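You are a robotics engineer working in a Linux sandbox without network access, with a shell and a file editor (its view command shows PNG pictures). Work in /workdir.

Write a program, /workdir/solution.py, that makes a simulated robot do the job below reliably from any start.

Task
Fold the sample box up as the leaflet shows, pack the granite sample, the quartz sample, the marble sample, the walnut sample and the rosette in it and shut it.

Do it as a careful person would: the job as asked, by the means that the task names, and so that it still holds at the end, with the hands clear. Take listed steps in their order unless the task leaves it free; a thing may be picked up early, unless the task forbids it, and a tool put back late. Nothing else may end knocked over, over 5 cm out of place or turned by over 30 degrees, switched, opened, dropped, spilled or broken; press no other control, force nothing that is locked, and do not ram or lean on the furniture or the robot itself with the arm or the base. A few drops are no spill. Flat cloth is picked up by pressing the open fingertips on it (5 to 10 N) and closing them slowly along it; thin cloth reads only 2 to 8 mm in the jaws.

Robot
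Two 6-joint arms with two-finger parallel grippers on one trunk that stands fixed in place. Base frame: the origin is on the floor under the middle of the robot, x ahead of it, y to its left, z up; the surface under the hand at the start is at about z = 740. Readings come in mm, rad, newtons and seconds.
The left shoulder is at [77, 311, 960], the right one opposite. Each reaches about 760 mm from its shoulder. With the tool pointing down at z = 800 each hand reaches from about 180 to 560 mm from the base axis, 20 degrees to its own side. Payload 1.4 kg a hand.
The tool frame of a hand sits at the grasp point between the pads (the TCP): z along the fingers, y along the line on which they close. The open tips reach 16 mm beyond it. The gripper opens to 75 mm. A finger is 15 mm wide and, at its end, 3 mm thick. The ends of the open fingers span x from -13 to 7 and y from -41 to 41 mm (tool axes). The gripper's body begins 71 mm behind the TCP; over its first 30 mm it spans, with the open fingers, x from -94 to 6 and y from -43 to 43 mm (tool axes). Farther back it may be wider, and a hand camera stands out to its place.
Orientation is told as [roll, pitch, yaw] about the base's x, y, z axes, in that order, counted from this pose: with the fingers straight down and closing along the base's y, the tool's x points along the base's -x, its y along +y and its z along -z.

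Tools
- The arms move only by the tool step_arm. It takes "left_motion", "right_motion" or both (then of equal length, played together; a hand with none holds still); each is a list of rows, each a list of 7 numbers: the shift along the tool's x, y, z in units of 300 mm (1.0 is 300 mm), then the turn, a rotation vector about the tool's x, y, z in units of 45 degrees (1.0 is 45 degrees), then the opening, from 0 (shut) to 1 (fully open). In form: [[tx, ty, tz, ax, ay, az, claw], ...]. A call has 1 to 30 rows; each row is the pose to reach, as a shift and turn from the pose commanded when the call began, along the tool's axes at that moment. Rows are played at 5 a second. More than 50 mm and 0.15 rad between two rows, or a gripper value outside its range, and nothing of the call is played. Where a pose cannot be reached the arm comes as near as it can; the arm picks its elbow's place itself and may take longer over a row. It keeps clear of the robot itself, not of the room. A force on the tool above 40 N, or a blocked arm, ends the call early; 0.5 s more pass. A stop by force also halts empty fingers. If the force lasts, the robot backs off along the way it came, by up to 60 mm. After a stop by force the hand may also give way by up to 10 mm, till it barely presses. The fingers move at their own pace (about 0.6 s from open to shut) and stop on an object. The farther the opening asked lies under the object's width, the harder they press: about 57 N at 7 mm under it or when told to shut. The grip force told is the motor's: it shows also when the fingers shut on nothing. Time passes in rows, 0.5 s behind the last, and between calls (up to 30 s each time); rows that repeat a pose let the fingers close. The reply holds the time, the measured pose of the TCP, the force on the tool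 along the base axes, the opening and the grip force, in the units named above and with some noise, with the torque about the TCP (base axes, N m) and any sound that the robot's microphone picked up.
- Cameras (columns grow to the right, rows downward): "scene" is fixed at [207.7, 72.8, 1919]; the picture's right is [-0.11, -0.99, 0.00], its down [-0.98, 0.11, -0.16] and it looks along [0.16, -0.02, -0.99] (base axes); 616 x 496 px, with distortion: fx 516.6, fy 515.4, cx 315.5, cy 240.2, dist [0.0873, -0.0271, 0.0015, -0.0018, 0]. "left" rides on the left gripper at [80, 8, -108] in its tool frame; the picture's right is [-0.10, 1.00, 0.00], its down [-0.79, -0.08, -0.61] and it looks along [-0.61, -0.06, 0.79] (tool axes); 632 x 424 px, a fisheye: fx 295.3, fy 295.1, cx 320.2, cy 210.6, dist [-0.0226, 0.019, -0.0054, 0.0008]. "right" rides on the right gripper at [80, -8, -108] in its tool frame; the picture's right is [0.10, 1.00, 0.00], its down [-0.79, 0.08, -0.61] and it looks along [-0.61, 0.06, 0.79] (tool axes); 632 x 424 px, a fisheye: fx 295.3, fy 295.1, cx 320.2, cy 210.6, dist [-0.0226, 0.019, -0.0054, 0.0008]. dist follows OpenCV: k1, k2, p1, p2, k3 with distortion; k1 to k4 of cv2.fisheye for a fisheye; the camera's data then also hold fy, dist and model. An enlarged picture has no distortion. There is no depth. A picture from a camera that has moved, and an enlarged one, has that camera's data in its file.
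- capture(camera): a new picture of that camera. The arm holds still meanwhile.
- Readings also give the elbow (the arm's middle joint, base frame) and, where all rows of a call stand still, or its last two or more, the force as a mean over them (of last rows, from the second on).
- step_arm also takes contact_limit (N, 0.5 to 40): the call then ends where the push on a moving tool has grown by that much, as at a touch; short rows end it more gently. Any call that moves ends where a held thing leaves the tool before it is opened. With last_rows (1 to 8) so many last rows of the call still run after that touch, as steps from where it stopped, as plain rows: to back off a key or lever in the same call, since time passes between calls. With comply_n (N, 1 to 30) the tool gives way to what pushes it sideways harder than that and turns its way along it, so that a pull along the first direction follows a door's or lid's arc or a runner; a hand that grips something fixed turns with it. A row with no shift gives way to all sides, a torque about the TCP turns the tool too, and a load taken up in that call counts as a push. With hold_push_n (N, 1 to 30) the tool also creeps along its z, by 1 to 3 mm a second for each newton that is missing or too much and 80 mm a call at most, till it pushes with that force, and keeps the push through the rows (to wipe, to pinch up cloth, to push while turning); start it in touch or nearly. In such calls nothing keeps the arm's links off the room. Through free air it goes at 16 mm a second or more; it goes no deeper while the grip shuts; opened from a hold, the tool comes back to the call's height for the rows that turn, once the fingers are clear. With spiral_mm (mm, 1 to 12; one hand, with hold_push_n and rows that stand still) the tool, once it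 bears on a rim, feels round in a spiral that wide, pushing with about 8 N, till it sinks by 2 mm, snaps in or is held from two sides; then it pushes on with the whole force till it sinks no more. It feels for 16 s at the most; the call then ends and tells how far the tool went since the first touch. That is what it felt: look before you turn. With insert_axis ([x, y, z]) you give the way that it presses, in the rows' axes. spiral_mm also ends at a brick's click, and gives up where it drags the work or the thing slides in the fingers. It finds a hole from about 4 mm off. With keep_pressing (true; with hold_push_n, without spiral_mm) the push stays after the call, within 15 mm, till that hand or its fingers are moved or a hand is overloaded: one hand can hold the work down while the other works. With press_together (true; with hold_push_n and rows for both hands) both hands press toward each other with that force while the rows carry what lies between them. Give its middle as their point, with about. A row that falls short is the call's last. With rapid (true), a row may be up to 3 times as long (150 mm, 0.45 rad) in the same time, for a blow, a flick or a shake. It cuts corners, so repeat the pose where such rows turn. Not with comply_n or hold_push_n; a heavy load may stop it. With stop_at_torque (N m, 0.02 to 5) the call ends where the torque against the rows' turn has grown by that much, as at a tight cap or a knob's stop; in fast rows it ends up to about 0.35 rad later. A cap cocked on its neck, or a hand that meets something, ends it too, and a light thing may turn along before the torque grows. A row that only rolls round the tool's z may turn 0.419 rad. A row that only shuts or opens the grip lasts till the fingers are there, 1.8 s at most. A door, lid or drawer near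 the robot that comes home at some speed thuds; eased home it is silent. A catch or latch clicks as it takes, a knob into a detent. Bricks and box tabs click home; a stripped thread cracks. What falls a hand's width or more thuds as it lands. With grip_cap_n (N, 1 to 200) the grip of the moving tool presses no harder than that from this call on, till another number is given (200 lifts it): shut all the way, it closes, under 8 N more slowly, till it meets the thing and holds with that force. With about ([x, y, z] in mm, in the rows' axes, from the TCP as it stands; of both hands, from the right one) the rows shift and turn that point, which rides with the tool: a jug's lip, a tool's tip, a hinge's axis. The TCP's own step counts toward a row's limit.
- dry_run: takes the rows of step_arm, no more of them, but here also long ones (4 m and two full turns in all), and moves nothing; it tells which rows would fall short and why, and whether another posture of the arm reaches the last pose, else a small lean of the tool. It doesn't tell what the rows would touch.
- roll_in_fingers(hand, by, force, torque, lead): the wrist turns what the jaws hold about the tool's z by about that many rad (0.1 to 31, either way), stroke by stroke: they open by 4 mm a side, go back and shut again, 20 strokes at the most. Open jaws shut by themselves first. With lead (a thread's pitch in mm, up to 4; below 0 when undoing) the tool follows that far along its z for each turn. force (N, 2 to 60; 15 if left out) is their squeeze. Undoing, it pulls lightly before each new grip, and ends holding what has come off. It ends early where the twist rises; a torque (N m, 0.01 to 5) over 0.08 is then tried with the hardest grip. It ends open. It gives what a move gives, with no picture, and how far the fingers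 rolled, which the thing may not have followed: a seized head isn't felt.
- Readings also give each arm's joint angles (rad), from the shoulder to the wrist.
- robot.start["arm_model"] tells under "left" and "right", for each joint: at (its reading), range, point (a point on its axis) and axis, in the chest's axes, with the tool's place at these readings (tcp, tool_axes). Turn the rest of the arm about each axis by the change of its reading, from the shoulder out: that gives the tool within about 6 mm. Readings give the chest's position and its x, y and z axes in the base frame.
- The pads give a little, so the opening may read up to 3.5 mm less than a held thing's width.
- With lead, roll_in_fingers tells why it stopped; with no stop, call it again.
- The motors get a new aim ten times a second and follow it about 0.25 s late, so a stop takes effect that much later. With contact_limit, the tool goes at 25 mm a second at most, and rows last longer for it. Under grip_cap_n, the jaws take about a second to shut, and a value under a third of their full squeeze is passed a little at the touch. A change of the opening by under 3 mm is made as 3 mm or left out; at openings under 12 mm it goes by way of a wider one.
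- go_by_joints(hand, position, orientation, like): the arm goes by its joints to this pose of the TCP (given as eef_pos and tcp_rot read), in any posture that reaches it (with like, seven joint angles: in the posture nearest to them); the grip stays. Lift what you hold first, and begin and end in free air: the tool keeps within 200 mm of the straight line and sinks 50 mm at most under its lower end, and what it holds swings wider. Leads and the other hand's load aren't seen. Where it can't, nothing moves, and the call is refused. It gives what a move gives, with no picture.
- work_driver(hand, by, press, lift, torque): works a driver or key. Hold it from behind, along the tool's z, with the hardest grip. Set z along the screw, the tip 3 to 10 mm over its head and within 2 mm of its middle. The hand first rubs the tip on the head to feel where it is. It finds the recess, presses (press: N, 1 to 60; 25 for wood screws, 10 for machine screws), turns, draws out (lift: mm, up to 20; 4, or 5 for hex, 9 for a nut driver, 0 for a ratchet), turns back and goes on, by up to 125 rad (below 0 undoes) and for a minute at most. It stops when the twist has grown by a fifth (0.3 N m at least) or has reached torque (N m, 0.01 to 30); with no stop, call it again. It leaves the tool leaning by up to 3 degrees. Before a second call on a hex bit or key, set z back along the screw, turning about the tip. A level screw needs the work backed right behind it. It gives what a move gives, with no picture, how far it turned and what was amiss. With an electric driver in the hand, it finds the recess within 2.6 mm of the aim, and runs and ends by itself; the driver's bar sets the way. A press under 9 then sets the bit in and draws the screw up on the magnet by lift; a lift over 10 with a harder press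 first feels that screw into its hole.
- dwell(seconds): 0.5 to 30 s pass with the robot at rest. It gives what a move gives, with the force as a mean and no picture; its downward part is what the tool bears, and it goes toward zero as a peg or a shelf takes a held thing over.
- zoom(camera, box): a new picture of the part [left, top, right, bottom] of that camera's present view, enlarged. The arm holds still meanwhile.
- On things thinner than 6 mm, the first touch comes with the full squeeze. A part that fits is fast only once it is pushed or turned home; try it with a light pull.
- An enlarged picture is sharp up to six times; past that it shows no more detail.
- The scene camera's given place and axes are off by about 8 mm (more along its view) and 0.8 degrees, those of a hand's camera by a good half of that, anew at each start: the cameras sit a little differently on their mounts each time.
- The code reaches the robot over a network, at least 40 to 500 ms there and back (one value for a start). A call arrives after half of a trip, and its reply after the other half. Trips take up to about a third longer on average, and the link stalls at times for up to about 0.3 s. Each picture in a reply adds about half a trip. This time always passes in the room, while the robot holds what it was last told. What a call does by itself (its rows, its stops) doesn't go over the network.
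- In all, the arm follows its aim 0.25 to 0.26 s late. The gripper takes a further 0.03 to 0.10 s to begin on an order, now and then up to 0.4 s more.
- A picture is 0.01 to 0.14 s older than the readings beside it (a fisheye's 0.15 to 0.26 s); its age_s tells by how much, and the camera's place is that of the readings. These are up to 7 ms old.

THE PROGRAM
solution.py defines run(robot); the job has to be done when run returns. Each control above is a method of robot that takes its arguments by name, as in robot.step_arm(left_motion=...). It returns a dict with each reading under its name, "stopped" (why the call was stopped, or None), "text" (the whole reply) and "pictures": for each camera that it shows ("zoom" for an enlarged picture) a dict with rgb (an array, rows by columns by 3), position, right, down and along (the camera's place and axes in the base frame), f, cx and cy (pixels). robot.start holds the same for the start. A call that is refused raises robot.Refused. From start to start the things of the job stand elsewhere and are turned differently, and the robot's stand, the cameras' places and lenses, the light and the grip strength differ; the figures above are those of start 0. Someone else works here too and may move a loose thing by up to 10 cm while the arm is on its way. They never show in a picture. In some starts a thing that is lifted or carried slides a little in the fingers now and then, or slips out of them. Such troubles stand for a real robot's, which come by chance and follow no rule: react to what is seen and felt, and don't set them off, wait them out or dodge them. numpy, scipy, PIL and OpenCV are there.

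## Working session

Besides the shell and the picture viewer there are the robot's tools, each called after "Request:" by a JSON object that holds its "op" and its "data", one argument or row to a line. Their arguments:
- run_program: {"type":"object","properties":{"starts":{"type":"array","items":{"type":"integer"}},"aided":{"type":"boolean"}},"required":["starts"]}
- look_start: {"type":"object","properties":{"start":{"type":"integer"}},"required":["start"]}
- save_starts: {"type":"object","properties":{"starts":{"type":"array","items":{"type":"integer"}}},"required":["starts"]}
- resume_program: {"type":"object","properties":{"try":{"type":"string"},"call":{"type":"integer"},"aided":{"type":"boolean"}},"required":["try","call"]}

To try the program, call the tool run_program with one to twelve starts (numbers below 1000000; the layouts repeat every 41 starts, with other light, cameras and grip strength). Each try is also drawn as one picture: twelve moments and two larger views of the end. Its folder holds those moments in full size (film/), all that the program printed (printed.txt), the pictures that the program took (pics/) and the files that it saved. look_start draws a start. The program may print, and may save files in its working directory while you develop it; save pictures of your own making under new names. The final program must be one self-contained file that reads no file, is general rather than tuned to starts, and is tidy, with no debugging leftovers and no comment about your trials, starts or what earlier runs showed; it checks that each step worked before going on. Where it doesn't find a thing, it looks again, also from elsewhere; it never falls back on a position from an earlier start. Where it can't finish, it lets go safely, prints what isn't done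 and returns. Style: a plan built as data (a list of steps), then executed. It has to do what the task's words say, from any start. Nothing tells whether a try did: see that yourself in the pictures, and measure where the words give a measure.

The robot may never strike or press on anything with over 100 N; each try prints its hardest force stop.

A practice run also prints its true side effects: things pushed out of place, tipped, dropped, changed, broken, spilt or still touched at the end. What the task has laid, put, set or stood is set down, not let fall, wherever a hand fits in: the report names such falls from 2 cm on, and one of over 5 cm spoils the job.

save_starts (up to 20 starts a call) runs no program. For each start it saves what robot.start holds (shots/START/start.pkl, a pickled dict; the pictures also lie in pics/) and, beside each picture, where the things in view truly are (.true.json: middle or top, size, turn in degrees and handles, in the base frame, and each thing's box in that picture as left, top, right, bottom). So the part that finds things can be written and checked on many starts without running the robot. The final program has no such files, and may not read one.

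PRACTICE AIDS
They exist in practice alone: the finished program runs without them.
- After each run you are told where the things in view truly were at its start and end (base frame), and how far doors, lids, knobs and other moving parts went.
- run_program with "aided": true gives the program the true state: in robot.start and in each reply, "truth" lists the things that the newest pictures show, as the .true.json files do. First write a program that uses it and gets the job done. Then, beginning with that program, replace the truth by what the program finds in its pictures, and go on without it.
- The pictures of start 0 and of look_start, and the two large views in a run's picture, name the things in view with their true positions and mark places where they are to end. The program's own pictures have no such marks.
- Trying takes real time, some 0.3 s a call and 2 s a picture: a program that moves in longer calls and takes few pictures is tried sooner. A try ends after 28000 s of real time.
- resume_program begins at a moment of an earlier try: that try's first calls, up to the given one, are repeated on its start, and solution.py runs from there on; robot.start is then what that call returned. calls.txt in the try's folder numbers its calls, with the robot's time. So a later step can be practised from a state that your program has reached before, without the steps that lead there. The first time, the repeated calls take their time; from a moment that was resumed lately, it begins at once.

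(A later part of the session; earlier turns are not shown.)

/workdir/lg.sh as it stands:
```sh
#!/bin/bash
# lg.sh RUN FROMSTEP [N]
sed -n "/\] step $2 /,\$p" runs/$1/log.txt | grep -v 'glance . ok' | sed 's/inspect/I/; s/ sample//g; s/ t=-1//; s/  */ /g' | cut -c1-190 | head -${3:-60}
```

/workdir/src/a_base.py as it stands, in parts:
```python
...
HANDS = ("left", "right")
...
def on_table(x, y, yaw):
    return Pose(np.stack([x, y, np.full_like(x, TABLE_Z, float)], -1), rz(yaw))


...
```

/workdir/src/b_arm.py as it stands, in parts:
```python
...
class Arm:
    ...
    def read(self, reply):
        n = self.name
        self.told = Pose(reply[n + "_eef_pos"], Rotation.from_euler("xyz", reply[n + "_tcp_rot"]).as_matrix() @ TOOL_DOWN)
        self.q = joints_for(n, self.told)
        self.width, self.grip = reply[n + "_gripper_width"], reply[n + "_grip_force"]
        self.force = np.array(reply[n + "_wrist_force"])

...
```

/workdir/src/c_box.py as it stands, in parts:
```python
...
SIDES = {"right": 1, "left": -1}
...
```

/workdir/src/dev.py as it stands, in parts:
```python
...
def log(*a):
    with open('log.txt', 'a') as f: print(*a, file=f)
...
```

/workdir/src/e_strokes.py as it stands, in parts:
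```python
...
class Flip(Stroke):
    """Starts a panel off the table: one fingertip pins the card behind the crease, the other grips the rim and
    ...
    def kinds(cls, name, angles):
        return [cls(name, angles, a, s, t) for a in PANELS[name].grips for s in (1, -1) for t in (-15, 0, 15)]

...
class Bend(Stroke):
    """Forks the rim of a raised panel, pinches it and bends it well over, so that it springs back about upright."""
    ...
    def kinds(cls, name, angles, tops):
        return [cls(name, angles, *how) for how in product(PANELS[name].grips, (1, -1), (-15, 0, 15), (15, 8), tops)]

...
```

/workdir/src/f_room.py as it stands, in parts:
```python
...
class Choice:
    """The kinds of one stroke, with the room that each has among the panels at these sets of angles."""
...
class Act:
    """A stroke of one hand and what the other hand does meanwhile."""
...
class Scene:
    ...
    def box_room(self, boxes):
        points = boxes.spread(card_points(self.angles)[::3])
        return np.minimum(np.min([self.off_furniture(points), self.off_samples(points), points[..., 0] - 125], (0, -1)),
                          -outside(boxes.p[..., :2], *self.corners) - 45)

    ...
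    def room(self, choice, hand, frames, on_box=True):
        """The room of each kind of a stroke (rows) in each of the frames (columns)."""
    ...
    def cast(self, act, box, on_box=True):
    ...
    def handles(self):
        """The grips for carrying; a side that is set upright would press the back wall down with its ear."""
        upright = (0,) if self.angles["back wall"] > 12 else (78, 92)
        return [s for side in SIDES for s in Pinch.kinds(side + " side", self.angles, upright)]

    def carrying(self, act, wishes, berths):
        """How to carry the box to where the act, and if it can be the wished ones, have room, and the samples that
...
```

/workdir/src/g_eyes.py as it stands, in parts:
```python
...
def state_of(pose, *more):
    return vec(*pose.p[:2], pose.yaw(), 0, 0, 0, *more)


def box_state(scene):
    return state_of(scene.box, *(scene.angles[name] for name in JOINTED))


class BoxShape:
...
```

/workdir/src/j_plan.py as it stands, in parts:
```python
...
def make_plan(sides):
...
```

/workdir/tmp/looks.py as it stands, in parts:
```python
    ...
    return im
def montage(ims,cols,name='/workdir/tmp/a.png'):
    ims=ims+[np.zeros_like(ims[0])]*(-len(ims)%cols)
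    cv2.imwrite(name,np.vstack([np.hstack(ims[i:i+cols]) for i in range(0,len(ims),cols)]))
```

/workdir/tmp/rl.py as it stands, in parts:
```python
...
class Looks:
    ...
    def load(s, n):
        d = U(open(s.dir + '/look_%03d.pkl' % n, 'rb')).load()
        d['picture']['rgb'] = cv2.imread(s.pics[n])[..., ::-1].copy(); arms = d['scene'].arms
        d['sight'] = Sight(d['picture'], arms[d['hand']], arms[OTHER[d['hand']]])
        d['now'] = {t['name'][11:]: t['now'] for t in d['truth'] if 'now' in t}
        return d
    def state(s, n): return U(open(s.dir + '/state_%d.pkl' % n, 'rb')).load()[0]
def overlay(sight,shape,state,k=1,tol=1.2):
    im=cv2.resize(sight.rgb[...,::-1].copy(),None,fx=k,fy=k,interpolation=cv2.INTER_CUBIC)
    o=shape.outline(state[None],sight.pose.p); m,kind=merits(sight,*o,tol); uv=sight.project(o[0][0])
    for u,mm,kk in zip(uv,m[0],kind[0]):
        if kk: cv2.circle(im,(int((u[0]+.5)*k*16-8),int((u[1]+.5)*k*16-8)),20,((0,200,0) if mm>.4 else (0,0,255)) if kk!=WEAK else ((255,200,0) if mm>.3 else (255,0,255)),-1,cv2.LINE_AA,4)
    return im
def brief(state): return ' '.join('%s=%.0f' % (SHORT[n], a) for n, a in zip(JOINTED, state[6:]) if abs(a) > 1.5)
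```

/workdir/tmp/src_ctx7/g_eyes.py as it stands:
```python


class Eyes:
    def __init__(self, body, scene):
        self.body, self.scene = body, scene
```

```bash
cd /workdir; cat > dt.sh <<'E'
#!/bin/bash
# dt.sh RUN A B keys : moves with the truth notes that follow them
python3 - "$@" <<'P'
import sys, re
run, a, b = sys.argv[1], int(sys.argv[2]), int(sys.argv[3]); keys = sys.argv[4].split(',') if len(sys.argv) > 4 else None
T = {}
for l in open('/workdir/runs/%s/log.txt' % run):
    m = re.match(r'\s+#(\d+) [lr] .*?: (.*)', l)
    if m: T[int(m[1]) - 1] = ' '.join(w for w in m[2].split() if not keys or w.split('=')[0] in keys)
for l in open('/workdir/runs/%s/moves.txt' % run):
    n = int(l.split()[0])
    if a <= n <= b:
        l = re.sub(r'-?\d+\.\d*', lambda m: '%d' % round(float(m[0])), l.strip()); l = re.sub(r' +', ' ', l).replace('[ ', '[').replace(' ]', ']').replace(' tip', '').replace(' goal ', '>').replace(' w 0/0', '')
        print(re.sub(r' g \d+', '', l)[:90], '|', T.get(n, ''))
P
E
chmod +x dt.sh; for s in 42 79 60; do grep -A40 'step 29' runs/101_start$s/log.txt | grep 'step 29\|begin\|carry' | cut -c1-120; n=$(grep -m1 'step 29' runs/101_start$s/log.txt | sed 's/\[//; s/ .*//'); ./dt.sh 101_start$s $n 9999 BW,LID,FLAP,RW,LW; done
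```

```text
[611 t=-1 cpu=262] step 29 shut the lid
  begin r Swing(end=1,lean=45,turn=0,came=-90,star=141) Guide(alon=-30)
[652 t=-1 cpu=263] ABORT step 29 shut the lid: TypeError("can't multiply sequence by non-int of type 'numpy.bool'")
614 l [-30 -82 52]>[-30 -78 56] F [-1 2 10] | 
617 r [68 71 98]>[68 59 98] F [1 4 0] | RW=90 LID=20 BW=90
619 r [66 61 92]>[68 50 91] F [2 3 2] | RW=90 LID=34 BW=90
621 r [66 56 92]>[68 50 91] F [1 2 2] | RW=90 LID=41 FLAP=71
623 r [69 52 90]>[68 50 91] F [-1 2 3] | RW=90 LID=46 FLAP=71
625 l [-30 -109 64]>[-30 -108 64] F [0 3 -1] | RW=90 LID=46 FLAP=71
627 r [71 44 81]>[68 43 85] F [1 2 3] | RW=90 FLAP=71 LID=60
629 r [71 40 74]>[68 38 78] F [1 3 2] | FLAP=71 RW=90 LID=70
631 r [71 40 74]>[68 38 78] F [1 2 2] | FLAP=71 RW=90 LID=70
633 r [71 40 74]>[68 38 78] F [0 2 2] | FLAP=71 RW=90 LID=70
635 r [71 40 74]>[68 38 78] F [0 2 2] | FLAP=71 RW=90 LID=70
637 r [71 40 74]>[68 38 78] F [1 1 2] | FLAP=71 RW=90 LID=70
639 r [71 40 74]>[68 38 78] F [-1 1 2] | FLAP=71 RW=90 LID=70
641 r [71 40 74]>[68 38 78] F [1 1 1] | FLAP=71 RW=90 LID=70
645 r [73 35 60]>[68 33 63] F [0 4 8] | FLAP=95 RW=90 LID=84
647 l [-30 -114 114]>[-30 -112 115] F [0 3 -2] | RW=90 LID=90 BW=90 FLAP=91
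649 r [69 34 58]>[68 32 55] F [1 1 4] | RW=90 LID=92 BW=88 FLAP=87
651 r [129 90 134]>[128 90 135] F [-2 1 -2] | FLAP=87 RW=90 LID=92
[679 t=-1 cpu=326] step 29 shut the lid
  begin r Swing(end=1,lean=45,turn=0,came=180,star=145) Guide(alon=-30)
[713 t=-1 cpu=328] ABORT step 29 shut the lid: TypeError("can't multiply sequence by non-int of type 'numpy.bool'")
682 l [-29 -80 55]>[-30 -78 56] F [1 0 11] | 
685 r [75 69 94]>[68 58 97] F [1 7 0] | RW=92 LID=16
687 r [75 66 92]>[68 49 91] F [2 5 2] | RW=92 LID=19
689 r [75 64 91]>[68 49 91] F [1 3 0] | RW=92 LID=22
691 r [75 62 90]>[68 49 91] F [1 3 2] | RW=92 LID=24
693 r [75 58 88]>[68 49 91] F [2 5 2] | RW=92 LID=31
695 r [75 55 86]>[68 49 91] F [2 4 2] | RW=92 LID=36
697 l [-30 -109 63]>[-30 -108 64] F [3 3 0] | RW=92 LID=28
699 r [74 43 80]>[68 43 84] F [1 4 2] | RW=92 LID=33
701 r [73 46 76]>[68 38 78] F [1 3 3] | RW=92 LID=33 BW=90
706 r [95 -2 21]>[68 33 64] F [0 2 1] | BW=79 RW=92
708 l [-31 -110 115]>[-30 -112 115] F [-1 0 -2] | BW=79 RW=92
710 r [68 28 50]>[68 32 57] F [0 -1 -1] | BW=72 RW=92 LID=21
712 r [127 88 133]>[128 90 135] F [0 -4 -1] | RW=92 FLAP=71 LID=15
[894 t=-1 cpu=280] step 29 shut the lid
  begin r Swing(end=1,lean=45,turn=0,came=-90,star=143) Guide(alon=0)
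[927 t=-1 cpu=281] ABORT step 29 shut the lid: TypeError("can't multiply sequence by non-int of type 'numpy.bool'")
897 l [7 -104 28]>[0 -78 56] F [0 -1 2] | 
900 r [74 62 92]>[68 59 98] F [3 3 0] | RW=98 LID=7 BW=90
902 r [76 57 83]>[68 50 92] F [2 3 1] | RW=98 LID=7 BW=90
904 l [-3 -113 64]>[0 -108 64] F [-5 3 -2] | RW=98 LID=6 BW=90
906 r [79 49 75]>[68 43 85] F [2 2 0] | RW=98 LID=5 BW=90
908 r [78 48 76]>[68 43 85] F [2 2 0] | RW=98 LID=4 BW=90
910 r [78 48 76]>[68 43 85] F [1 2 0] | RW=98 LID=4 BW=90
912 r [78 48 76]>[68 43 85] F [2 1 1] | RW=98 LID=4 BW=90
914 r [78 49 76]>[68 43 85] F [1 -1 0] | RW=98 LID=4 BW=90
916 r [74 46 74]>[68 38 78] F [0 2 1] | RW=98 LID=4 BW=90
920 r [103 37 33]>[68 33 63] F [-1 1 0] | RW=98 BW=85
922 l [-2 -115 116]>[0 -112 115] F [1 -1 -2] | RW=98 BW=85 LID=4
924 r [77 35 45]>[68 32 56] F [0 0 -1] | BW=86 RW=98 LID=4
926 r [128 91 135]>[128 90 135] F [-2 0 0] | RW=98 FLAP=69
```

```bash
cd /workdir; ./lg.sh 101_start43 11 7 | tail -5; ./dt.sh 101_start43 243 253; sed -n '/^class Flatten/,/^class Hold/p' src/e_strokes.py | tail -n +14 | grep -v '^$'; sed -n '/^def scores/,/^def polish/p' src/g_eyes.py | grep -v '^$'; grep -h 'I x.*[RL]W=\|inspect x.*[RL]W=' runs/10[01]_start*/log.txt | grep -o ' [RL]W=[0-9]*$\| [RL]W=[0-9]*(' | tr -d '( RLW=' | sort -n | tr '\n' ' '
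```

```text
 #219 I x1 box [ 411. -167. 176.] err 0,-2/-0.2
 begin r Flip(side=1,tilt=0,span=44)
 #229 I x1 box [ 410. -169. 176.] err 0,-0/-0.1 LW=12
[229 cpu=59] step 11 crease the left lid wing (try 2)
 begin r Flip(side=1,tilt=0,span=43)
243 r [-73 226 31]>[-76 225 26] F [2 -2 9] w 6/0 | 
245 r [-100 226 82]>[-99 225 81] F [-8 0 -1] w 29/29 | 
251 r [-50 231 3]>[-50 225 7] F [-4 0 22] w 22/22 | 
253 r [-84 224 76]>[-83 225 73] F [-2 1 -1] w 75/75 | 
    def at(self, gap, out=0.0, up=0.0, pin=0.0, lay=0.0, **how):
        inner, outer = vec(6 * np.sign(self.tilt), -self.side * (gap / 2 + 3), 16), vec(0, self.side * gap / 2, 16)
        pose = tool(vec(out - self.PIN, 0, CARD + up), across(-self.LEAN, self.side, self.tilt), inner)
        return To(pose, gap, [(-pin * UP, inner), (-lay * UP, outer)], **how).placed(self.frame)
    def fork(self):
        return [self.at(OPEN, 22, 10), self.at(OPEN, 0, 6, speed=80), self.at(self.WIDE, 0, -1, 12, speed=100)]
    def bend(self):
        return [self.at(gap, 0, -1, 12, lay, rows=3) for gap, lay in ((60, 3), (48, 8), (36, 12), (self.NARROW, 16))] + [To(rows=2)]
    def leave(self):
        return [self.at(45, 0, -1, 8, 3, rows=3), self.at(self.WIDE, 0, -1, 4, rows=4), self.at(OPEN, 4, 6), self.at(OPEN, 8, 55)]
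    def keys(self):
        return [self.at(OPEN, 22, 60), self.fork()[0], self.fork()[-1], self.bend()[-2]]
class Hold(Stroke):
def scores(sights, shape, states, tolerance, every=1):
    """How well each of these states of a shape fits the pictures."""
    total = np.zeros(len(states))
    for sight, first in product(sights, range(0, len(states), 200)):
        merit, kind = merits(sight, *shape.outline(states[first:first + 200], sight.pose.p, every), tolerance)
        total[first:first + 200] += every * (WEIGHT[kind] * (merit - CHANCE[kind])).sum(1)
    return total
def polish(sights, shape, state, prior, doubt, tolerances=(3, 2, 1.4, 1)):
4 8 10 10 10 10 11 11 11 11 11 11 11 12 12 12 12 12 12 12 12 12 12 13 13 13 13 13 13 14 15 17 18 18 19 19 19 19 19 19 19 20 20 20 20 20 20 20 20 20 21 21 21 50 52 58 60 61 62 67 67 69 70 70 70 70 70 70 71 71 71 71 71 71 71 71 71 71 71 72 72 72 73 86 86 87 87 88 88 89 89 90 90 90 90 91 92 92 92 92 92 93 93 93 94 94 94 96 96 99 100 
```

```bash
cd /workdir; cat > tmp/p1.py <<'E'
exec(open('/workdir/tmp/rl.py').read())
job = Looks('101_start59').state(428); sc = job.scene; plan = make_plan(job.sides); step = plan[21]
print(state_of(sc.box)[:3], brief(box_state(sc)), 'room', sc.box_room(sc.box))
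H = Choice(sc.handles(), sc.angles); print('clear', np.sort(H.clear)[::-1][:8], [np.sort(sc.room(H, h, sc.box[None])[:, 0])[-3:] for h in HANDS])
act = step.act(sc.angles); print([np.sort(c.clear)[::-1][:5] for c in act.choices])
t = time.time(); print(sc.carrying(act, [], {}), time.time() - t)
for y in (-150, -60, 30):
    print(y, [round(sc.cast(act, on_table(390, y, yaw)).room) for yaw in range(0, 360, 30)])
job = Looks('101_start41').state(67); sc = job.scene
for side in SIDES:
    n = side + ' side'; A = {**sc.angles, n: 18}
    c, d = sc.cast(Act(sc.angles, Flip.kinds(n, sc.angles)), sc.box), sc.cast(Act(A, Bend.kinds(n, A, (124, 100))), sc.box)
    print(side, c.score, c.room, d.score, d.room)
E
python3 tmp/p1.py; sed -n '/^class Choice/,/^class Cast/p' src/f_room.py | grep -v '^$'
```

```text
[ 373.1 -231.6 -169.8] IW=65 BW=33 FLAP=72 RS=67 RFE=61 RBE=74 RW=92 LS=69 LFE=64 LBE=75 LW=91 room 78.05642670372868
clear [230.6 225.3 225.3 222.2 220.  219.9 193.7 193.7] [array([-23.9, -19.1, -16.4]), array([-4.7,  1. ,  1.3])]
[array([69.8, 67.4, 66.8, 66.8, 64.5]), array([89.1, 82.7, 79.7, 74.4, 72.4])]
None 1.9197969436645508
-150 [-99, -99, 25, -99, 23, -99, -99, -99, 25, -99, 25, -99]
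-60 [-99, -99, -99, -99, 25, -99, -99, -99, 25, -99, 25, -99]
30 [-99, -99, -99, -99, 25, -99, -99, -99, 25, -99, -99, -99]
right 10.474120142087969 11.974120142087969 12.601705458012802 14.101705458012802
left 13.616168278151633 13.616168278151633 -99.0 -99.0
class Choice:
    """The kinds of one stroke, with the room that each has among the panels at these sets of angles."""
    def __init__(self, strokes, *states):
        self.strokes, self.first = strokes, strokes[0]
        keys = [s.keys() for s in strokes]
        self.poses = Pose.stack([Pose.stack([k.pose for k in way]) for way in keys])
        self.pushes = np.array([[k.wrench(k.pose) for k in way] for way in keys]).reshape(len(keys), -1, 2, 3)
        self.gaps = np.array([[k.gap or 0.0 for k in way] for way in keys])
        self.cost = np.array([s.cost for s in strokes])
        card = {}
        for touches in {s.touches for s in strokes}:
            points = np.concatenate([np.zeros((0, 3))] + [card_points(angles, touches) for angles in states])
            card[touches] = np.r_[points[points[:, 2] > 6], [(0, 0, -999)]]
        camera = self.poses.spread(np.array([(102, y, -92) for y in (-32, 32)]))[..., 2].min((1, 2))
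        self.clear = np.minimum(2 * camera - 10, [10 + 3 * off_hand(self.poses[i].inv().spread(card[s.touches]), self.gaps[i, :, None]).min()
                                                  for i, s in enumerate(strokes)])
class Act:
    """A stroke of one hand and what the other hand does meanwhile."""
    def __init__(self, angles, main, *helping):
        moved = {**angles, **main[0].moves}
        self.choices = [Choice(main, angles)] + [Choice(strokes, angles, moved) for strokes in helping]
class Cast:
```

```bash
cd /workdir; cat > tmp/ov.py <<'E'
# ov.py RUN n1 n2 ... : looks with the believed box drawn in (state as saved with the next look or the look itself)
exec(open('/workdir/tmp/rl.py').read())
L = Looks(sys.argv[1]); ims = []
for n in map(int, sys.argv[2:]):
    n = min(L.calls, key=lambda c: abs(c - n)); d = L.load(n); sc = d['scene']
    im = overlay(d['sight'], BoxShape(sc), box_state(sc)); cv2.putText(im, str(n), (5, 20), 0, 0.7, (0, 255, 255), 2); ims.append(im)
    print(n, d['hand'], brief(box_state(sc)))
ims += [0 * ims[0]] * (len(ims) % 2)
cv2.imwrite('/workdir/tmp/a.png', np.vstack([np.hstack(ims[i:i + 2]) for i in range(0, len(ims), 2)]))
E
python3 tmp/ov.py 101_start43 248 250 256 258; ./lg.sh 101_start43 12 3
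```

```text
248 right IW=65 RS=68 RW=92 LS=69 LW=70
250 right IW=65 RS=70 RW=94 LS=70 LW=61
256 right IW=65 RS=70 RW=94 LS=70 LW=95
258 right IW=65 RS=70 RW=93 LS=69 LW=62
[239 cpu=61] step 12 crease the left lid wing
 begin r Bend(top=124,widt=43,side=-1,tilt=0,rest=19,stri=0,lean=8,dept=14)
 #248 I x1 box [ 407. -169. 175.] err -1,-2/0.1 LW=61
```

```bash
cd /workdir && wc -l src/*.py && cat mk.sh && cat exp/e57.py && cat src/dev.py
```

```text
   198 src/a_base.py
   168 src/b_arm.py
   110 src/c_box.py
   119 src/d_view.py
   115 src/dev.py
   606 src/e_strokes.py
   291 src/f_room.py
   458 src/g_eyes.py
   235 src/h_watch.py
   373 src/i_job.py
    88 src/j_plan.py
  2761 total
#!/bin/bash
cd /workdir; cat src/[a-z]_*.py src/dev.py "$1" > solution.py; python3 -c "import solution"
def run(robot):
    dev_run(dev_start(robot), 0, 99)


# ---- development helpers
import pickle, os, time, traceback
np.set_printoptions(precision=1, suppress=True, linewidth=200)
SHORT = {'right side': 'RS', 'left side': 'LS', 'right front ear': 'RFE', 'left front ear': 'LFE', 'right back ear': 'RBE', 'left back ear': 'LBE',
         'front wall': 'FW', 'wall top': 'WT', 'inner wall': 'IW', 'back wall': 'BW', 'lid': 'LID', 'lid flap': 'FLAP', 'right lid wing': 'RW', 'left lid wing': 'LW'}
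def log(*a):
    with open('log.txt', 'a') as f: print(*a, file=f)
def truth_line(reply):
    return ' '.join('%s=%.0f' % (SHORT[t['name'][11:]], t['now']) for t in reply.get('truth', []) if t['name'][11:] in SHORT and abs(t['now']) > 1.5)
class Counter:
    def __init__(self, robot, n=0):
        self._r, self.n, self.start, self.Refused, self.last = robot, n, robot.start, robot.Refused, robot.start
    def __getattr__(self, name):
        def call(**kw):
            try:
                r = getattr(self._r, name)(**kw)
            finally:
                self.n += 1
            self.last = r
            odd = [l for l in r["text"].split("\n") if not l.startswith("stopped") and name in ('step_arm', 'go_by_joints', 'dwell') and not l.startswith(('time_s', 'left_', 'right_', 'chest ')) and 'joints allow a turn' not in l and 'stops so far' not in l]
            if odd or r['stopped']: log('    <%d %s %s %d rows: %s | %s>' % (self.n, name, [k[0] for k in kw if 'motion' in k], len(kw.get('left_motion') or kw.get('right_motion') or ()), str(r["stopped"])[:60], " / ".join(odd)[:70]))
            return r
        return call
class _P(pickle.Pickler):
    def persistent_id(self, o):
        if isinstance(o, Counter): return 'robot'
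        if isinstance(o, BoxShape): return 'shape'
        if (isinstance(o, type) or callable(o)) and globals().get(getattr(o, '__name__', '')) is o and getattr(o, '__module__', '') == __name__: return o.__name__
def save_state(job, note='', *things):
    robot = job.body.robot; coming, job.coming = job.coming, []
    for v in job.lenses.values(): v.rgb = np.zeros(v.rgb.shape[:2] + (0,))
    _P(open('state_%d.pkl' % robot.n, 'wb')).dump((job,) + things); job.coming = coming
    log('[%d t=%.0f cpu=%.0f] %s' % (robot.n, robot.last.get('time_s', -1), time.process_time(), note))
def load_state(robot, run, call):
    robot = Counter(robot, call)
    class U(pickle.Unpickler):
        def persistent_load(self, i): return robot if i == 'robot' else None if i == 'shape' else globals()[i]
    out = U(open('/workdir/runs/%s/state_%d.pkl' % (run, call), 'rb')).load(); out[0].shape = BoxShape(out[0].scene)
    return out if len(out) > 1 else out[0]
def true_box(truth):
    T = {t['name']: t for t in truth}
    if 'sample box' not in T: return None
    return on_table(*T['sample box']['centre'][:2], T['sample box']['yaw'])
class DevJob(Job):
    fix, detail = None, False
    def look(self, hand):
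        s = super().look(hand); r = self.body.robot.last; self.truth = r.get('truth', []); self.shot = self.body.robot.n; sc = self.scene
        _P(open('look_%03d.pkl' % self.shot, 'wb')).dump(dict(picture={k: v for k, v in r['pictures'][hand].items() if k != 'rgb'}, hand=hand, truth=self.truth, scene=sc, doubt=self.doubt, fix=self.fix))
        return s
    def off(self):
        B = true_box(self.truth)
        if B is None or self.fix is None: return ''
        d = (self.fix @ B).inv() @ self.scene.box
        return 'err %.0f,%.0f/%.1f' % (*d.p[:2], d.yaw())
    def survey(self):
        super().survey(); B = true_box(self.body.robot.start.get('truth') or self.truth); sc = self.scene
        self.fix = B and sc.box @ B.inv()
        log('survey box', sc.box.p, '%.0f' % sc.box.yaw(), 'fix', B and sc.box.p - B.p, 'leaflet', sc.leaflet.p, '%.0f' % sc.leaflet.yaw(), 'table', *sc.corners, [a.offset for a in self.arms.values()])
    def hunt(self, sights=()):
        super().hunt(sights); log('  #%d hunt' % self.shot, *['%s %s' % (n[:3], state_of(p)[:3].round()) for n, p in self.scene.samples.items()])
    def inspect(self, hand, *outcomes, alone=True):
        expected = outcomes[0] if outcomes else ()
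        try:
            out = super().inspect(hand, *outcomes, alone=alone)
        except Trouble:
            log('  #%d LOST' % self.shot, truth_line(self.body.robot.last)); raise
        T = {t['name'][11:]: t['now'] for t in self.truth if 'now' in t}; A = self.scene.angles
        log('  #%d inspect x%d box %s %s' % (self.shot, len(out), state_of(self.scene.box)[:3].round(), self.off()),
            *['%s=%.0f%s' % (SHORT[n], A[n], '(%.0f%s)' % (T[n], '!' * int(abs(T[n] - A[n]) > 5)) if n in T else '') for n in JOINTED if n in expected or abs(T.get(n, A[n]) - A[n]) > 5 or (not T and abs(A[n]) > 1)])
        return out
    def glance(self, sight):
        box = self.scene.box; ok = super().glance(sight); d = box.inv() @ self.scene.box
        log('  #%d glance %s %s moved %.0f,%.0f/%.1f %s' % (self.shot, sight.arm.name[0], 'ok' if ok else 'FAILED', *d.p[:2], d.yaw(), self.off()))
        return ok
    def spot(self, sights, name, place, *a):
        out = super().spot(sights, name, place, *a); T = {t['name']: t for t in self.truth}
        log('  #%d spot %s' % (self.shot, name[:3]), out and (out.p - place.p)[:2], out and name in T and self.fix and 'err %s' % (out.p - self.fix @ vec(*T[name]['centre']))[:2], T.get(name, {}).get('centre'))
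        return out
    def grip_as_seen(self, sight, name, put):
        before = put.grip; super().grip_as_seen(sight, name, put); log('  held', name[:3], 'w %.1f' % sight.arm.width, put.grip.p - before.p, np.degrees(log_rot(put.grip.R @ before.R.T)))
    def carry(self, hand, pick, boxes):
        log('  carry', hand[0], pick, state_of(boxes[0])[:3].round(), '->', state_of(boxes[-1])[:3].round()); return super().carry(hand, pick, boxes)
    def slide(self, name, *a):
        out = super().slide(name, *a); log('  slide', name, a, out); return out
    def begin(self, step):
        detail, self.detail = self.detail, False; hand, strokes = super().begin(step); self.detail = detail
        log('  begin', hand[0], *['%s(%s)' % (type(s).__name__, ','.join('%s=%.0f' % (k[:4], v) for k, v in vars(s).items() if isinstance(v, (int, float)) and k not in ('cost', 'lead'))) for s in strokes[:2]])
        return hand, strokes
    def play(self, hand, way, box=None, cap=200):
        stop = super().play(hand, way, box, cap); a, F = self.arms[hand], self.scene.box
        with open('moves.txt', 'a') as f:
            print(self.body.robot.n, hand[0], 'tip', F.inv() @ (a.pose @ TIP), 'goal', F.inv() @ (a.goal @ TIP), 'F', F.R.T @ a.force, 'w %.1f/%.0f g %.0f' % (a.width, a.gap, a.grip), stop or '', file=f)
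        if self.detail and len(way) + (way[-1].pose is not None) > 1: self.note(hand)
        return stop
    def note(self, hand, text='', w=230):
        r = self.body.robot.zoom(camera=hand, box=[320 - w, 424 - w * 1.34 - 60, 320 + w, 424 - 60]); log('    #%d %s %s: %s' % (self.body.robot.n, hand[0], text, truth_line(r)))
def dev_start(robot):
    job = DevJob(Counter(robot)); job.survey(); sc = job.scene
    job.sides = sorted(SIDES, key=lambda d: -sc.cast(Act(sc.angles, Flip.kinds(d + ' side', sc.angles)), sc.box).score)
    return job
def dev_run(job, first=0, last=None):
    plan = make_plan(job.sides)
    try:
        for i, step in list(enumerate(plan))[first:last]:
            job.coming = plan[i + 1:]
            for k in range(step.tries):
                if step.done(job.scene): break
                save_state(job, 'step %d %s%s' % (i, step.title, ' (try %d)' % (k + 1) if k else ''))
                job.tried, job.detail = k, isinstance(step, (RollStep, ShutStep)); step.do(job, step)
            if not step.done(job.scene, 6): raise Trouble('failed')
        job.park(); save_state(job, 'end'); print('finished')
    except Exception as e:
        save_state(job, 'ABORT step %d %s: %r' % (i, step.title, e)); log(traceback.format_exc()[-900:] if not isinstance(e, Trouble) else ''); print('abort', i, step.title, repr(e)[:80])
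```

```bash
cd /workdir && cat src/j_plan.py && cat src/i_job.py
```

```text
# ---------------------------------------------------------------- the plan

class Step:
    """One step of the plan: what does it, its strokes (the main one first), the angles that it is to leave and the least ones."""

    def __init__(self, title, do, kinds, leaves, least, tries=4):
        self.title, self.do, self.kinds, self.leaves, self.least, self.tries = title, do, kinds, leaves, least, tries

    def act(self, angles):
        return Act(angles, *self.kinds(angles))

    def done(self, scene, margin=0):
        return all(scene.angles[name] >= angle - margin for name, angle in self.least.items())


class BendStep(Step):
    def __init__(self, title, panel, least, tops=(124,)):
        super().__init__(title, Job.bend, lambda angles: [Bend.kinds(panel, angles, tops)], {panel: 70}, {panel: least}, 8)
        self.panel = panel
        self.start = Step(title, Job.flip, lambda angles: [Flip.kinds(panel, angles)], {panel: 18}, {panel: RAISED}, 7)


class RollStep(Step):
    def __init__(self):
        leaves = {**LATCHED, "back wall": 39, "right back ear": 85, "left back ear": 85}
        super().__init__("roll the inner wall in", Job.roll, self.strokes, leaves, {}, 4)

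    @staticmethod
    def strokes(angles):
        right, left = (Pinch.kinds(side + " side", angles, (95,), (-50, -25, 0, 25, 50)) for side in SIDES)
        return [Roll.kinds(angles), Hold.kinds((20, 40), 27), right, left, right + left, Prop.kinds(angles)]

    def done(self, scene, margin=0):
        return latched(scene.angles)


class PackStep(Step):
    def __init__(self, name):
        super().__init__(f"pack the {name}", Job.pack, lambda angles: [Put.kinds(name)], {}, {}, 12)
        self.sample = name

    def done(self, scene, margin=0):
        return self.sample in scene.packed if margin else scene.stowed(self.sample)


class ShutStep(Step):
    def __init__(self):
        super().__init__("shut the lid", Job.shut, lambda angles: [Swing.kinds(angles), Guide.kinds()],
                         {"back wall": 90, "lid": 91, "lid flap": 88}, {}, 5)

    def done(self, scene, margin=0):
        return scene.angles["back wall"] + scene.angles["lid"] > 176 and scene.angles["lid flap"] > 80


def bend_steps(*how):
    step = BendStep(*how)
    return [step.start, step]


def flatten_step(name):
    return Step(f"crease the {name} well", Job.crease, lambda angles: [Flatten.kinds(name)], {name: 95}, {name: 88})


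def ear_step(name):
    rest = 72 if "back" in name else 63
    return Step(f"fold the {name} in", Job.crease, lambda angles: [Twist.kinds(name, angles), Hold.kinds((-25, 0, 25))], {name: rest}, {name: rest - 5})


def make_plan(sides):
    plan = []
    for side in sides:
        plan += bend_steps(f"fold the {side} side up", side + " side", 48, (124, 100))
    plan += [BendStep(f"crease the {side} side well", side + " side", 65) for side in sides]
    plan += bend_steps("crease the inner wall", "inner wall", 58)
    for name in (side + " lid wing" for side in sides):
        plan += bend_steps(f"crease the {name}", name, 55) + [flatten_step(name)]
    plan += bend_steps("crease the lid flap", "lid flap", 60)
    plan += [ear_step(f"{side} {end} ear") for end in ("front", "back") for side in sides]
    plan += [Step("lift the back wall", Job.crease, lambda angles: [Heave.kinds(angles), Hold.kinds((-40, -10))],
                  {"back wall": 34}, {"back wall": 29}),
             Step("fold the back wall up", Job.crease, lambda angles: [Shove.kinds(angles), Hold.kinds((-58, -45), 28)],
                  {"back wall": 44}, {"back wall": 40}),
             Step("fold the front wall up", Job.crease, lambda angles: [Raise.kinds(angles), Hold.kinds((10, 35))],
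                  {"front wall": 36}, {"front wall": 26}),
             RollStep()]
    return plan + [PackStep(name) for name in SAMPLES] + [ShutStep()]


# ----------------------------------------------------------------- the job

RAISED = 16.0    # a panel that stands off the table by this angle is easy to fork


class Job(Watch):
    coming, tried, laden = (), 0, None    # the steps after this one, the tries at it so far, and how the sample in hand was taken

    def hover(self, hand, stroke, alone=True):
        """Takes a hand to where a stroke begins and looks; tells whether the box is about where it was thought to be."""
        box, first = self.scene.box, stroke.keys()[0]
        there = self.travel(hand, box @ first.pose, first.gap)
        if there and self.glance(self.look(hand)):
            return True
        self.inspect(hand, alone=alone)
        return differ(box, self.scene.box) < 20 and self.travel(hand, self.scene.box @ first.pose, first.gap)

    def play(self, hand, way, box=None, cap=200):
        return self.body.move({hand: way}, box or self.scene.box, grip_cap_n=cap)

    def tip(self, hand, box, finger=0):
        """Where a fingertip, or the middle between the two, is in the frame of the box."""
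        arm = self.arms[hand]
        return box.inv() @ (arm.pose @ (TIP + vec(0, finger * arm.width / 2, 0)))

    # Making room

    def carry(self, hand, pick, boxes):
        self.park(OTHER[hand])
        if not self.hover(hand, self.scene.handles()[pick]):
            return False
        handle, end = self.scene.handles()[pick], boxes[-1]
        way = [to.placed(self.scene.box) for to in handle.land()] + [handle.at(out=2).placed(box) for box in boxes[1:]]
        stop = self.play(hand, way + [handle.at(rows=3).placed(end)], Pose())
        held = self.arms[hand].pose @ handle.at().pose.inv()
        self.scene.box = on_table(*held.p[:2], held.yaw())
        self.play(hand, handle.leave())
        self.inspect(hand)
        return not stop and differ(end, self.scene.box) < 30

    def clear_away(self):
        """Draws one of the samples that lie nearest to the box away from it."""
        scene = self.scene
        nearest = sorted(scene.samples, key=lambda name: norm(scene.box @ card_points(scene.angles) - scene.samples[name].p).min())
        return any(self.slide(name, scene.samples[name].p[1] + 120) for name in nearest)

    def arrange(self, step, berths=None):
        """Finds a hand with room for the step, carrying the box where it must."""
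        scene, berths = self.scene, berths or {}
        for attempt in range(6):
            act = step.act(scene.angles)
            cast = scene.cast(act, scene.box)
            crowds = attempt == 0 and any(scene.berth(name, scene.box) < least for name, least in berths.items())
            if cast.score > (9 if attempt == 0 else -5) and cast.room > 7 and not crowds:
                break
            legs = scene.carrying(act, self.wishes(step), berths)
            if legs:
                all(self.carry(*leg) for leg in legs)
            elif cast.room > TIGHT or not self.clear_away():
                break
        else:
            cast = scene.cast(step.act(scene.angles), scene.box)
        if cast.room <= 0:
            raise Trouble("no hand has room for it")
        return cast

    def wishes(self, step):
        angles, acts = self.scene.angles, []
        for before, after in zip([step] + self.coming, self.coming[:3]):
            angles = {**angles, **before.leaves}
            acts.append(after.act(angles))
        return acts

    def begin(self, step):
        """Has the helping hand hold the box and the main hand hover; gives the main hand and the strokes."""
        for _ in range(4):
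            cast = self.arrange(step)
            hand, helper = cast.hand, OTHER[cast.hand]
            strokes = [kinds[i] for kinds, i in zip(step.kinds(self.scene.angles), cast.picks)]
            if len(strokes) == 1:
                self.park(helper)
                if self.hover(hand, strokes[0]):
                    return hand, strokes
                continue
            self.park(hand)
            if self.hover(helper, strokes[1]):
                box = self.scene.box
                self.play(helper, strokes[1].land())
                if self.hover(hand, strokes[0], False):
                    return hand, strokes
                self.play(helper, strokes[1].leave(), box)
        raise Trouble("the box does not stay in its place")

    def finish(self, step, hand, stroke, holder=None):
        self.play(hand, stroke.leave())
        if holder:
            self.play(OTHER[hand], holder.leave())
        self.inspect(hand, step.leaves)

    def home_in(self, hand, to, frame, cap=200):
        """Plays a waypoint and makes up for the level miss that the joints' friction leaves; gives the frame that does so."""
        goal = frame @ to.pose.p
        for _ in range(3):
            self.play(hand, [to, To(rows=2)], frame, cap)
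            miss = (goal - self.arms[hand].pose.p) * (1, 1, 0)
            if not 1.2 < norm(miss) < 9:
                break
            frame = frame.shifted(0.7 * miss)
        return frame

    # Folding

    def flip(self, step):
        """Pinches a flat panel by its edge and rolls it off the table."""
        hand, (flip,) = self.begin(step)
        roll = 0
        stop = self.play(hand, flip.land()) or self.play(hand, [To(gap=0)], cap=flip.SQUEEZE)
        if not stop and flip.gripped(self.arms[hand].width):
            for k in (1, 2):
                stop = stop or self.play(hand, flip.roll(roll, k * flip.ROLL / 2), cap=flip.SQUEEZE + k % 2)
                roll = roll if stop else k * flip.ROLL / 2
        self.play(hand, flip.leave(roll))
        self.inspect(hand, step.leaves)

    def crease(self, step):
        """Forks a panel, bends it over, holds it there till the crease has set and lets it spring back."""
        hand, strokes = self.begin(step)
        if not self.play(hand, strokes[0].fork() + strokes[0].bend()):
            self.body.wait(4)
        self.finish(step, hand, *strokes)

    def bend(self, step):
        """Creases a panel; one that lies too low for the fork is first raised further."""
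        low = self.scene.angles[step.panel] < (22 if self.tried % 2 else RAISED - 3.5)
        return self.flip(step.start) if low else self.crease(step)

    def back_up(self, hand, roll, gap, load):
        """Plays a waypoint of the beak and moves its aim till the backing fingertip holds the wall upright."""
        for _ in range(4):
            if self.play(hand, [roll.beak(gap, load)]):
                return False
            miss = -84 - self.tip(hand, self.scene.box, roll.side)[1]
            if abs(miss) < 2.5:
                return True
            roll.lead = np.clip(roll.lead + 0.8 * miss, -14, 14)
        return False

    def stand_wall(self, hand, roll):
        """Stands the front wall up and takes it and the inner wall between the fingers."""
        return (not self.play(hand, roll.land() + roll.stand()) and self.back_up(hand, roll, 70, 0)
                and not any(self.play(hand, [roll.beak(24, load)]) for load in (0, 0.3, 0.55)) and self.arms[hand].width < 32
                and self.back_up(hand, roll, 24, 0.8) and abs(self.tip(hand, self.scene.box, roll.side)[2] - 38) < 11)

    def reach(self, hand, stroke):
        first = stroke.keys()[0]
        self.travel(hand, self.scene.box @ first.pose, first.gap)

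    def roll(self, step):
        """One hand holds the front wall upright while the other tucks the ears behind it; then the inner wall goes over them."""
        hand, (roll, holder, *pinches, second, prop) = self.begin(step)
        first, helper = next(pinch for pinch in pinches if pinch.name != second.name), OTHER[hand]
        if not self.stand_wall(hand, roll):
            self.play(hand, [roll.beak(OPEN, 0)] + (roll.land() + roll.stand())[::-1])
            self.play(helper, holder.leave())
            self.inspect(hand, {name: self.scene.angles[name] for name in ("front wall", "wall top", "inner wall")})
            return
        self.play(helper, holder.leave())
        sprung = {name: self.scene.angles[name] for name in LATCHED}
        self.scene.angles.update(roll.moves)
        self.reach(helper, first)
        self.play(helper, first.land())
        self.play(helper, first.leave())
        self.reach(helper, second)
        self.play(helper, second.land(10))
        roll.lead = 0
        self.play(hand, roll.roll())
        self.play(helper, second.leave())
        self.reach(helper, prop)
        self.play(helper, prop.fork() + prop.bend())
        clicked = self.latch(hand, roll)
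        self.play(helper, prop.leave())
        self.play(hand, roll.leave())
        self.inspect(hand, sprung, {**sprung, "front wall": 54, "wall top": 30}, *[step.leaves] * clicked)

    def latch(self, hand, roll):
        """Pushes the inner wall down and presses on its top till both tabs have clicked; tells whether one did."""
        height, self.body.heard = 60, ""
        for press in (16, 24, 24) + (30,) * 11:
            self.play(hand, [roll.push(height - 5, press), To(rows=2)])
            self.body.wait(1)
            height = self.tip(hand, self.scene.box, -roll.side)[2]
            if height < 35:
                break
        self.play(hand, [roll.palm(0, 22, rows=6)])
        for _ in range(16):
            self.play(hand, [To(rows=1)])
            self.play(hand, [roll.palm(0, 30)], cap=7)
            self.body.wait(3.5)
            if self.body.heard.count("click") > 1:
                break
        return "click" in self.body.heard

    # Packing

    def note_place(self, name, place):
        """Keeps where a sample is: in the box's frame if it is in the box."""
        scene = self.scene
        scene.samples.pop(name, None)
        scene.packed.pop(name, None)
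        if place and place.p[2] > TABLE_Z + 1:
            scene.packed[name] = scene.box.inv() @ place
        elif place:
            scene.samples[name] = place

    def reach_for(self, hand, name, stroke):
        """Takes a hand to where a stroke on a sample begins and looks; gives the sample's pose if it is still about there."""
        place, first = self.scene.whereabouts()[name], stroke.keys()[0]
        self.park(OTHER[hand])
        there = self.travel(hand, place @ first.pose, first.gap)
        seen = self.spot([self.look(hand)], name, place)
        self.note_place(name, seen)
        return seen if there else None

    def search(self, name):
        """Looks for a sample on the table and then in the box, on its floor and on the others."""
        self.hunt()
        if name not in self.scene.samples:
            sights = self.inspect("left", {}, {})
            for height in (CARD, CARD + 20):
                if name not in self.scene.packed:
                    self.note_place(name, self.spot(sights, name, self.scene.box.shifted(height * UP), 72, 90))

    def slide(self, name, least_y=-999):
        way = self.scene.sliding(name, least_y)
        if way is None:
            return False
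        hand, slide = way
        place = self.reach_for(hand, name, slide)
        if place:
            self.play(hand, slide.draw(), place)
            self.play(hand, slide.leave(), place)
            self.note_place(name, self.spot([self.look(hand)], name, place @ Pose(slide.way * slide.length), 32, 45))
        if name not in self.scene.samples:
            self.hunt()
        return True

    def pack(self, step):
        name, scene = step.sample, self.scene
        if name not in scene.whereabouts():
            return self.search(name)
        self.arrange(step)
        grips = self.make_room(step) if name in scene.whereabouts() else None
        if grips and self.pick_up(name, grips[0]):
            self.set_down(name, grips[1])

    def make_room(self, step):
        """The grips for a sample; if there are none, it is drawn to a handier place or the box is taken from its side."""
        name, scene = step.sample, self.scene
        for berth in (50, 90, 130):
            grips = scene.grips(name)
            if grips or name not in scene.samples or self.slide(name):
                return grips
            self.arrange(step, {name: berth})
        self.clear_away()

    def holds(self, take):
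        return abs(self.arms["left"].width - take.width + 1) < 5

    def pick_up(self, name, take):
        place = self.reach_for("left", name, take)
        if not place:
            return False
        self.note_place(name, None)
        self.laden = take, self.home_in("left", take.at(26, take.wide), place)
        self.play("left", [take.at(0, take.wide, speed=80), take.at(0, take.width + 6, rows=2)], self.laden[1])
        self.play("left", [To(gap=0), take.at(0), To(rows=2)], self.laden[1], take.FORCE)
        if self.holds(take):
            self.play("left", [take.at(68, speed=100)], self.laden[1], take.FORCE)
        if not self.holds(take):
            self.put_back()
            self.note_place(name, place)
        return bool(self.laden)

    def put_back(self):
        """Lets go of a sample where it was taken."""
        (take, place), self.laden = self.laden, None
        if self.arms["left"].width > 30:
            if norm((place @ take.grip.p - self.arms["left"].goal.p)[:2]) > 10:
                self.travel("left", place @ take.at(68).pose, laden=True)
            self.play("left", [take.at(0, speed=80)], place, take.FORCE)
        self.play("left", [To(gap=take.wide, rows=3), take.at(68, take.wide)], place)

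    def set_down(self, name, put):
        scene, arm = self.scene, self.arms["left"]
        for _ in range(3):
            self.travel("left", scene.box @ put.keys()[0].pose, laden=True)
            sight = self.look("left")
            if not self.holds(put) or self.glance(sight):
                break
            self.inspect("right", alone=False)
        else:
            return self.put_back()
        if self.holds(put):
            self.grip_as_seen(sight, name, put)
            frame = self.home_in("left", put.at(26, speed=100), scene.box, put.FORCE)
            self.play("left", [put.at(8, speed=60), put.at(-2, speed=40), To(rows=2)], frame, put.FORCE)
        self.laden = None
        if not self.holds(put):
            return self.play("left", [put.at(75, put.width)])
        lies = arm.pose @ put.grip.inv() @ put.place
        self.play("left", [put.at(0, put.width + 7, rows=3), put.at(25, put.width + 7, speed=80), put.at(75, put.width)], frame)
        sight, meant = self.look("left"), scene.box @ put.place
        seen = self.spot([sight], name, meant)
        if seen and norm(seen.p - meant.p) < 15:
            self.note_place(name, on_table(*lies.p[:2], lies.yaw()).shifted(put.place.p[2] * UP))

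    def grip_as_seen(self, sight, name, put):
        """Makes up for how a sample has slid or tipped in the fingers."""
        meant = sight.arm.pose @ put.grip.inv() @ put.place
        shape = BlockShape(name, None, meant @ Pose(-TABLE_Z * UP))
        along, tip = (0, 4) if PLACES[name][2] == "y" else (1, 5)
        states, doubt = around(np.zeros(6), (along, 15, 3), (3, 9, 3), (tip, 24, 6)), np.full(6, 0.8)
        doubt[[along, 3, tip]] = 4, 2, 4
        state = states[(scores([sight], shape, states, 2) - unlikely(states, doubt).sum(1)).argmax()]
        state = polish([sight], shape, state, state, doubt)[0]
        merit, shown = borne_out([sight], shape, state)
        if merit.sum() > 0.4 * (3 + shown.sum()):
            put.grip = put.place @ (shape.frame @ state_poses(state)).inv() @ sight.arm.pose

    # Shutting

    def lower_lid(self, hand, swing, opening, within):
        """Presses on the lid, as hard as it takes to bring it to a slope; tells whether it came there."""
        for _ in range(7):
            if self.play(hand, swing.lower(opening)):
                return False
            miss = swing.opening(self.tip(hand, self.scene.box)) - opening
            if abs(miss) < within:
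                return True
            swing.firmer += np.clip(0.07 * miss, -0.8, 0.8)
        return abs(miss) < 2 * within

    def tuck(self, hand, swing, guide, deeper):
        """Pushes the flap in over the front wall and the lid down after it; tells whether the flap has gone in."""
        helper, box = OTHER[hand], self.scene.box
        for _ in range(4):
            self.body.move({helper: [guide.push_in(deeper), To(rows=2)], hand: [swing.hold()]}, box)
            miss = vec(guide.along, guide.IN + deeper, guide.HIGH) - self.tip(helper, box)
            if abs(miss[1]) < 2:
                break
            guide.lead += 0.9 * miss * (0, 1, 1)
        self.play(hand, swing.tuck())
        guide.lead = np.zeros(3)
        return swing.opening(self.tip(hand, box)) < 12

    def shut(self, step):
        """One hand swings the lid over; the other holds the box and then pushes the flap in behind the front wall."""
        hand, (swing, guide) = self.begin(step)
        helper, sprung = OTHER[hand], {name: self.scene.angles[name] for name in step.leaves}
        tucked, over = False, not self.play(hand, swing.fork() + swing.bend()) and self.lower_lid(hand, swing, 43, 3.5)
        for deeper in (0, 3, 6) if over else ():
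            self.play(helper, guide.make_way()[bool(deeper):])
            self.lower_lid(hand, swing, 33, 6)
            tucked = self.lower_lid(hand, swing, 24, 2.5) and self.tuck(hand, swing, guide, deeper)
            if tucked:
                break
        self.play(helper, guide.make_way()[1:] + guide.leave()[1:])
        if tucked:
            self.play(hand, swing.press())
        self.play(hand, swing.leave())
        self.inspect(hand, sprung, {"back wall": 86, "lid": 70, "lid flap": 76}, *[step.leaves] * tucked)
```

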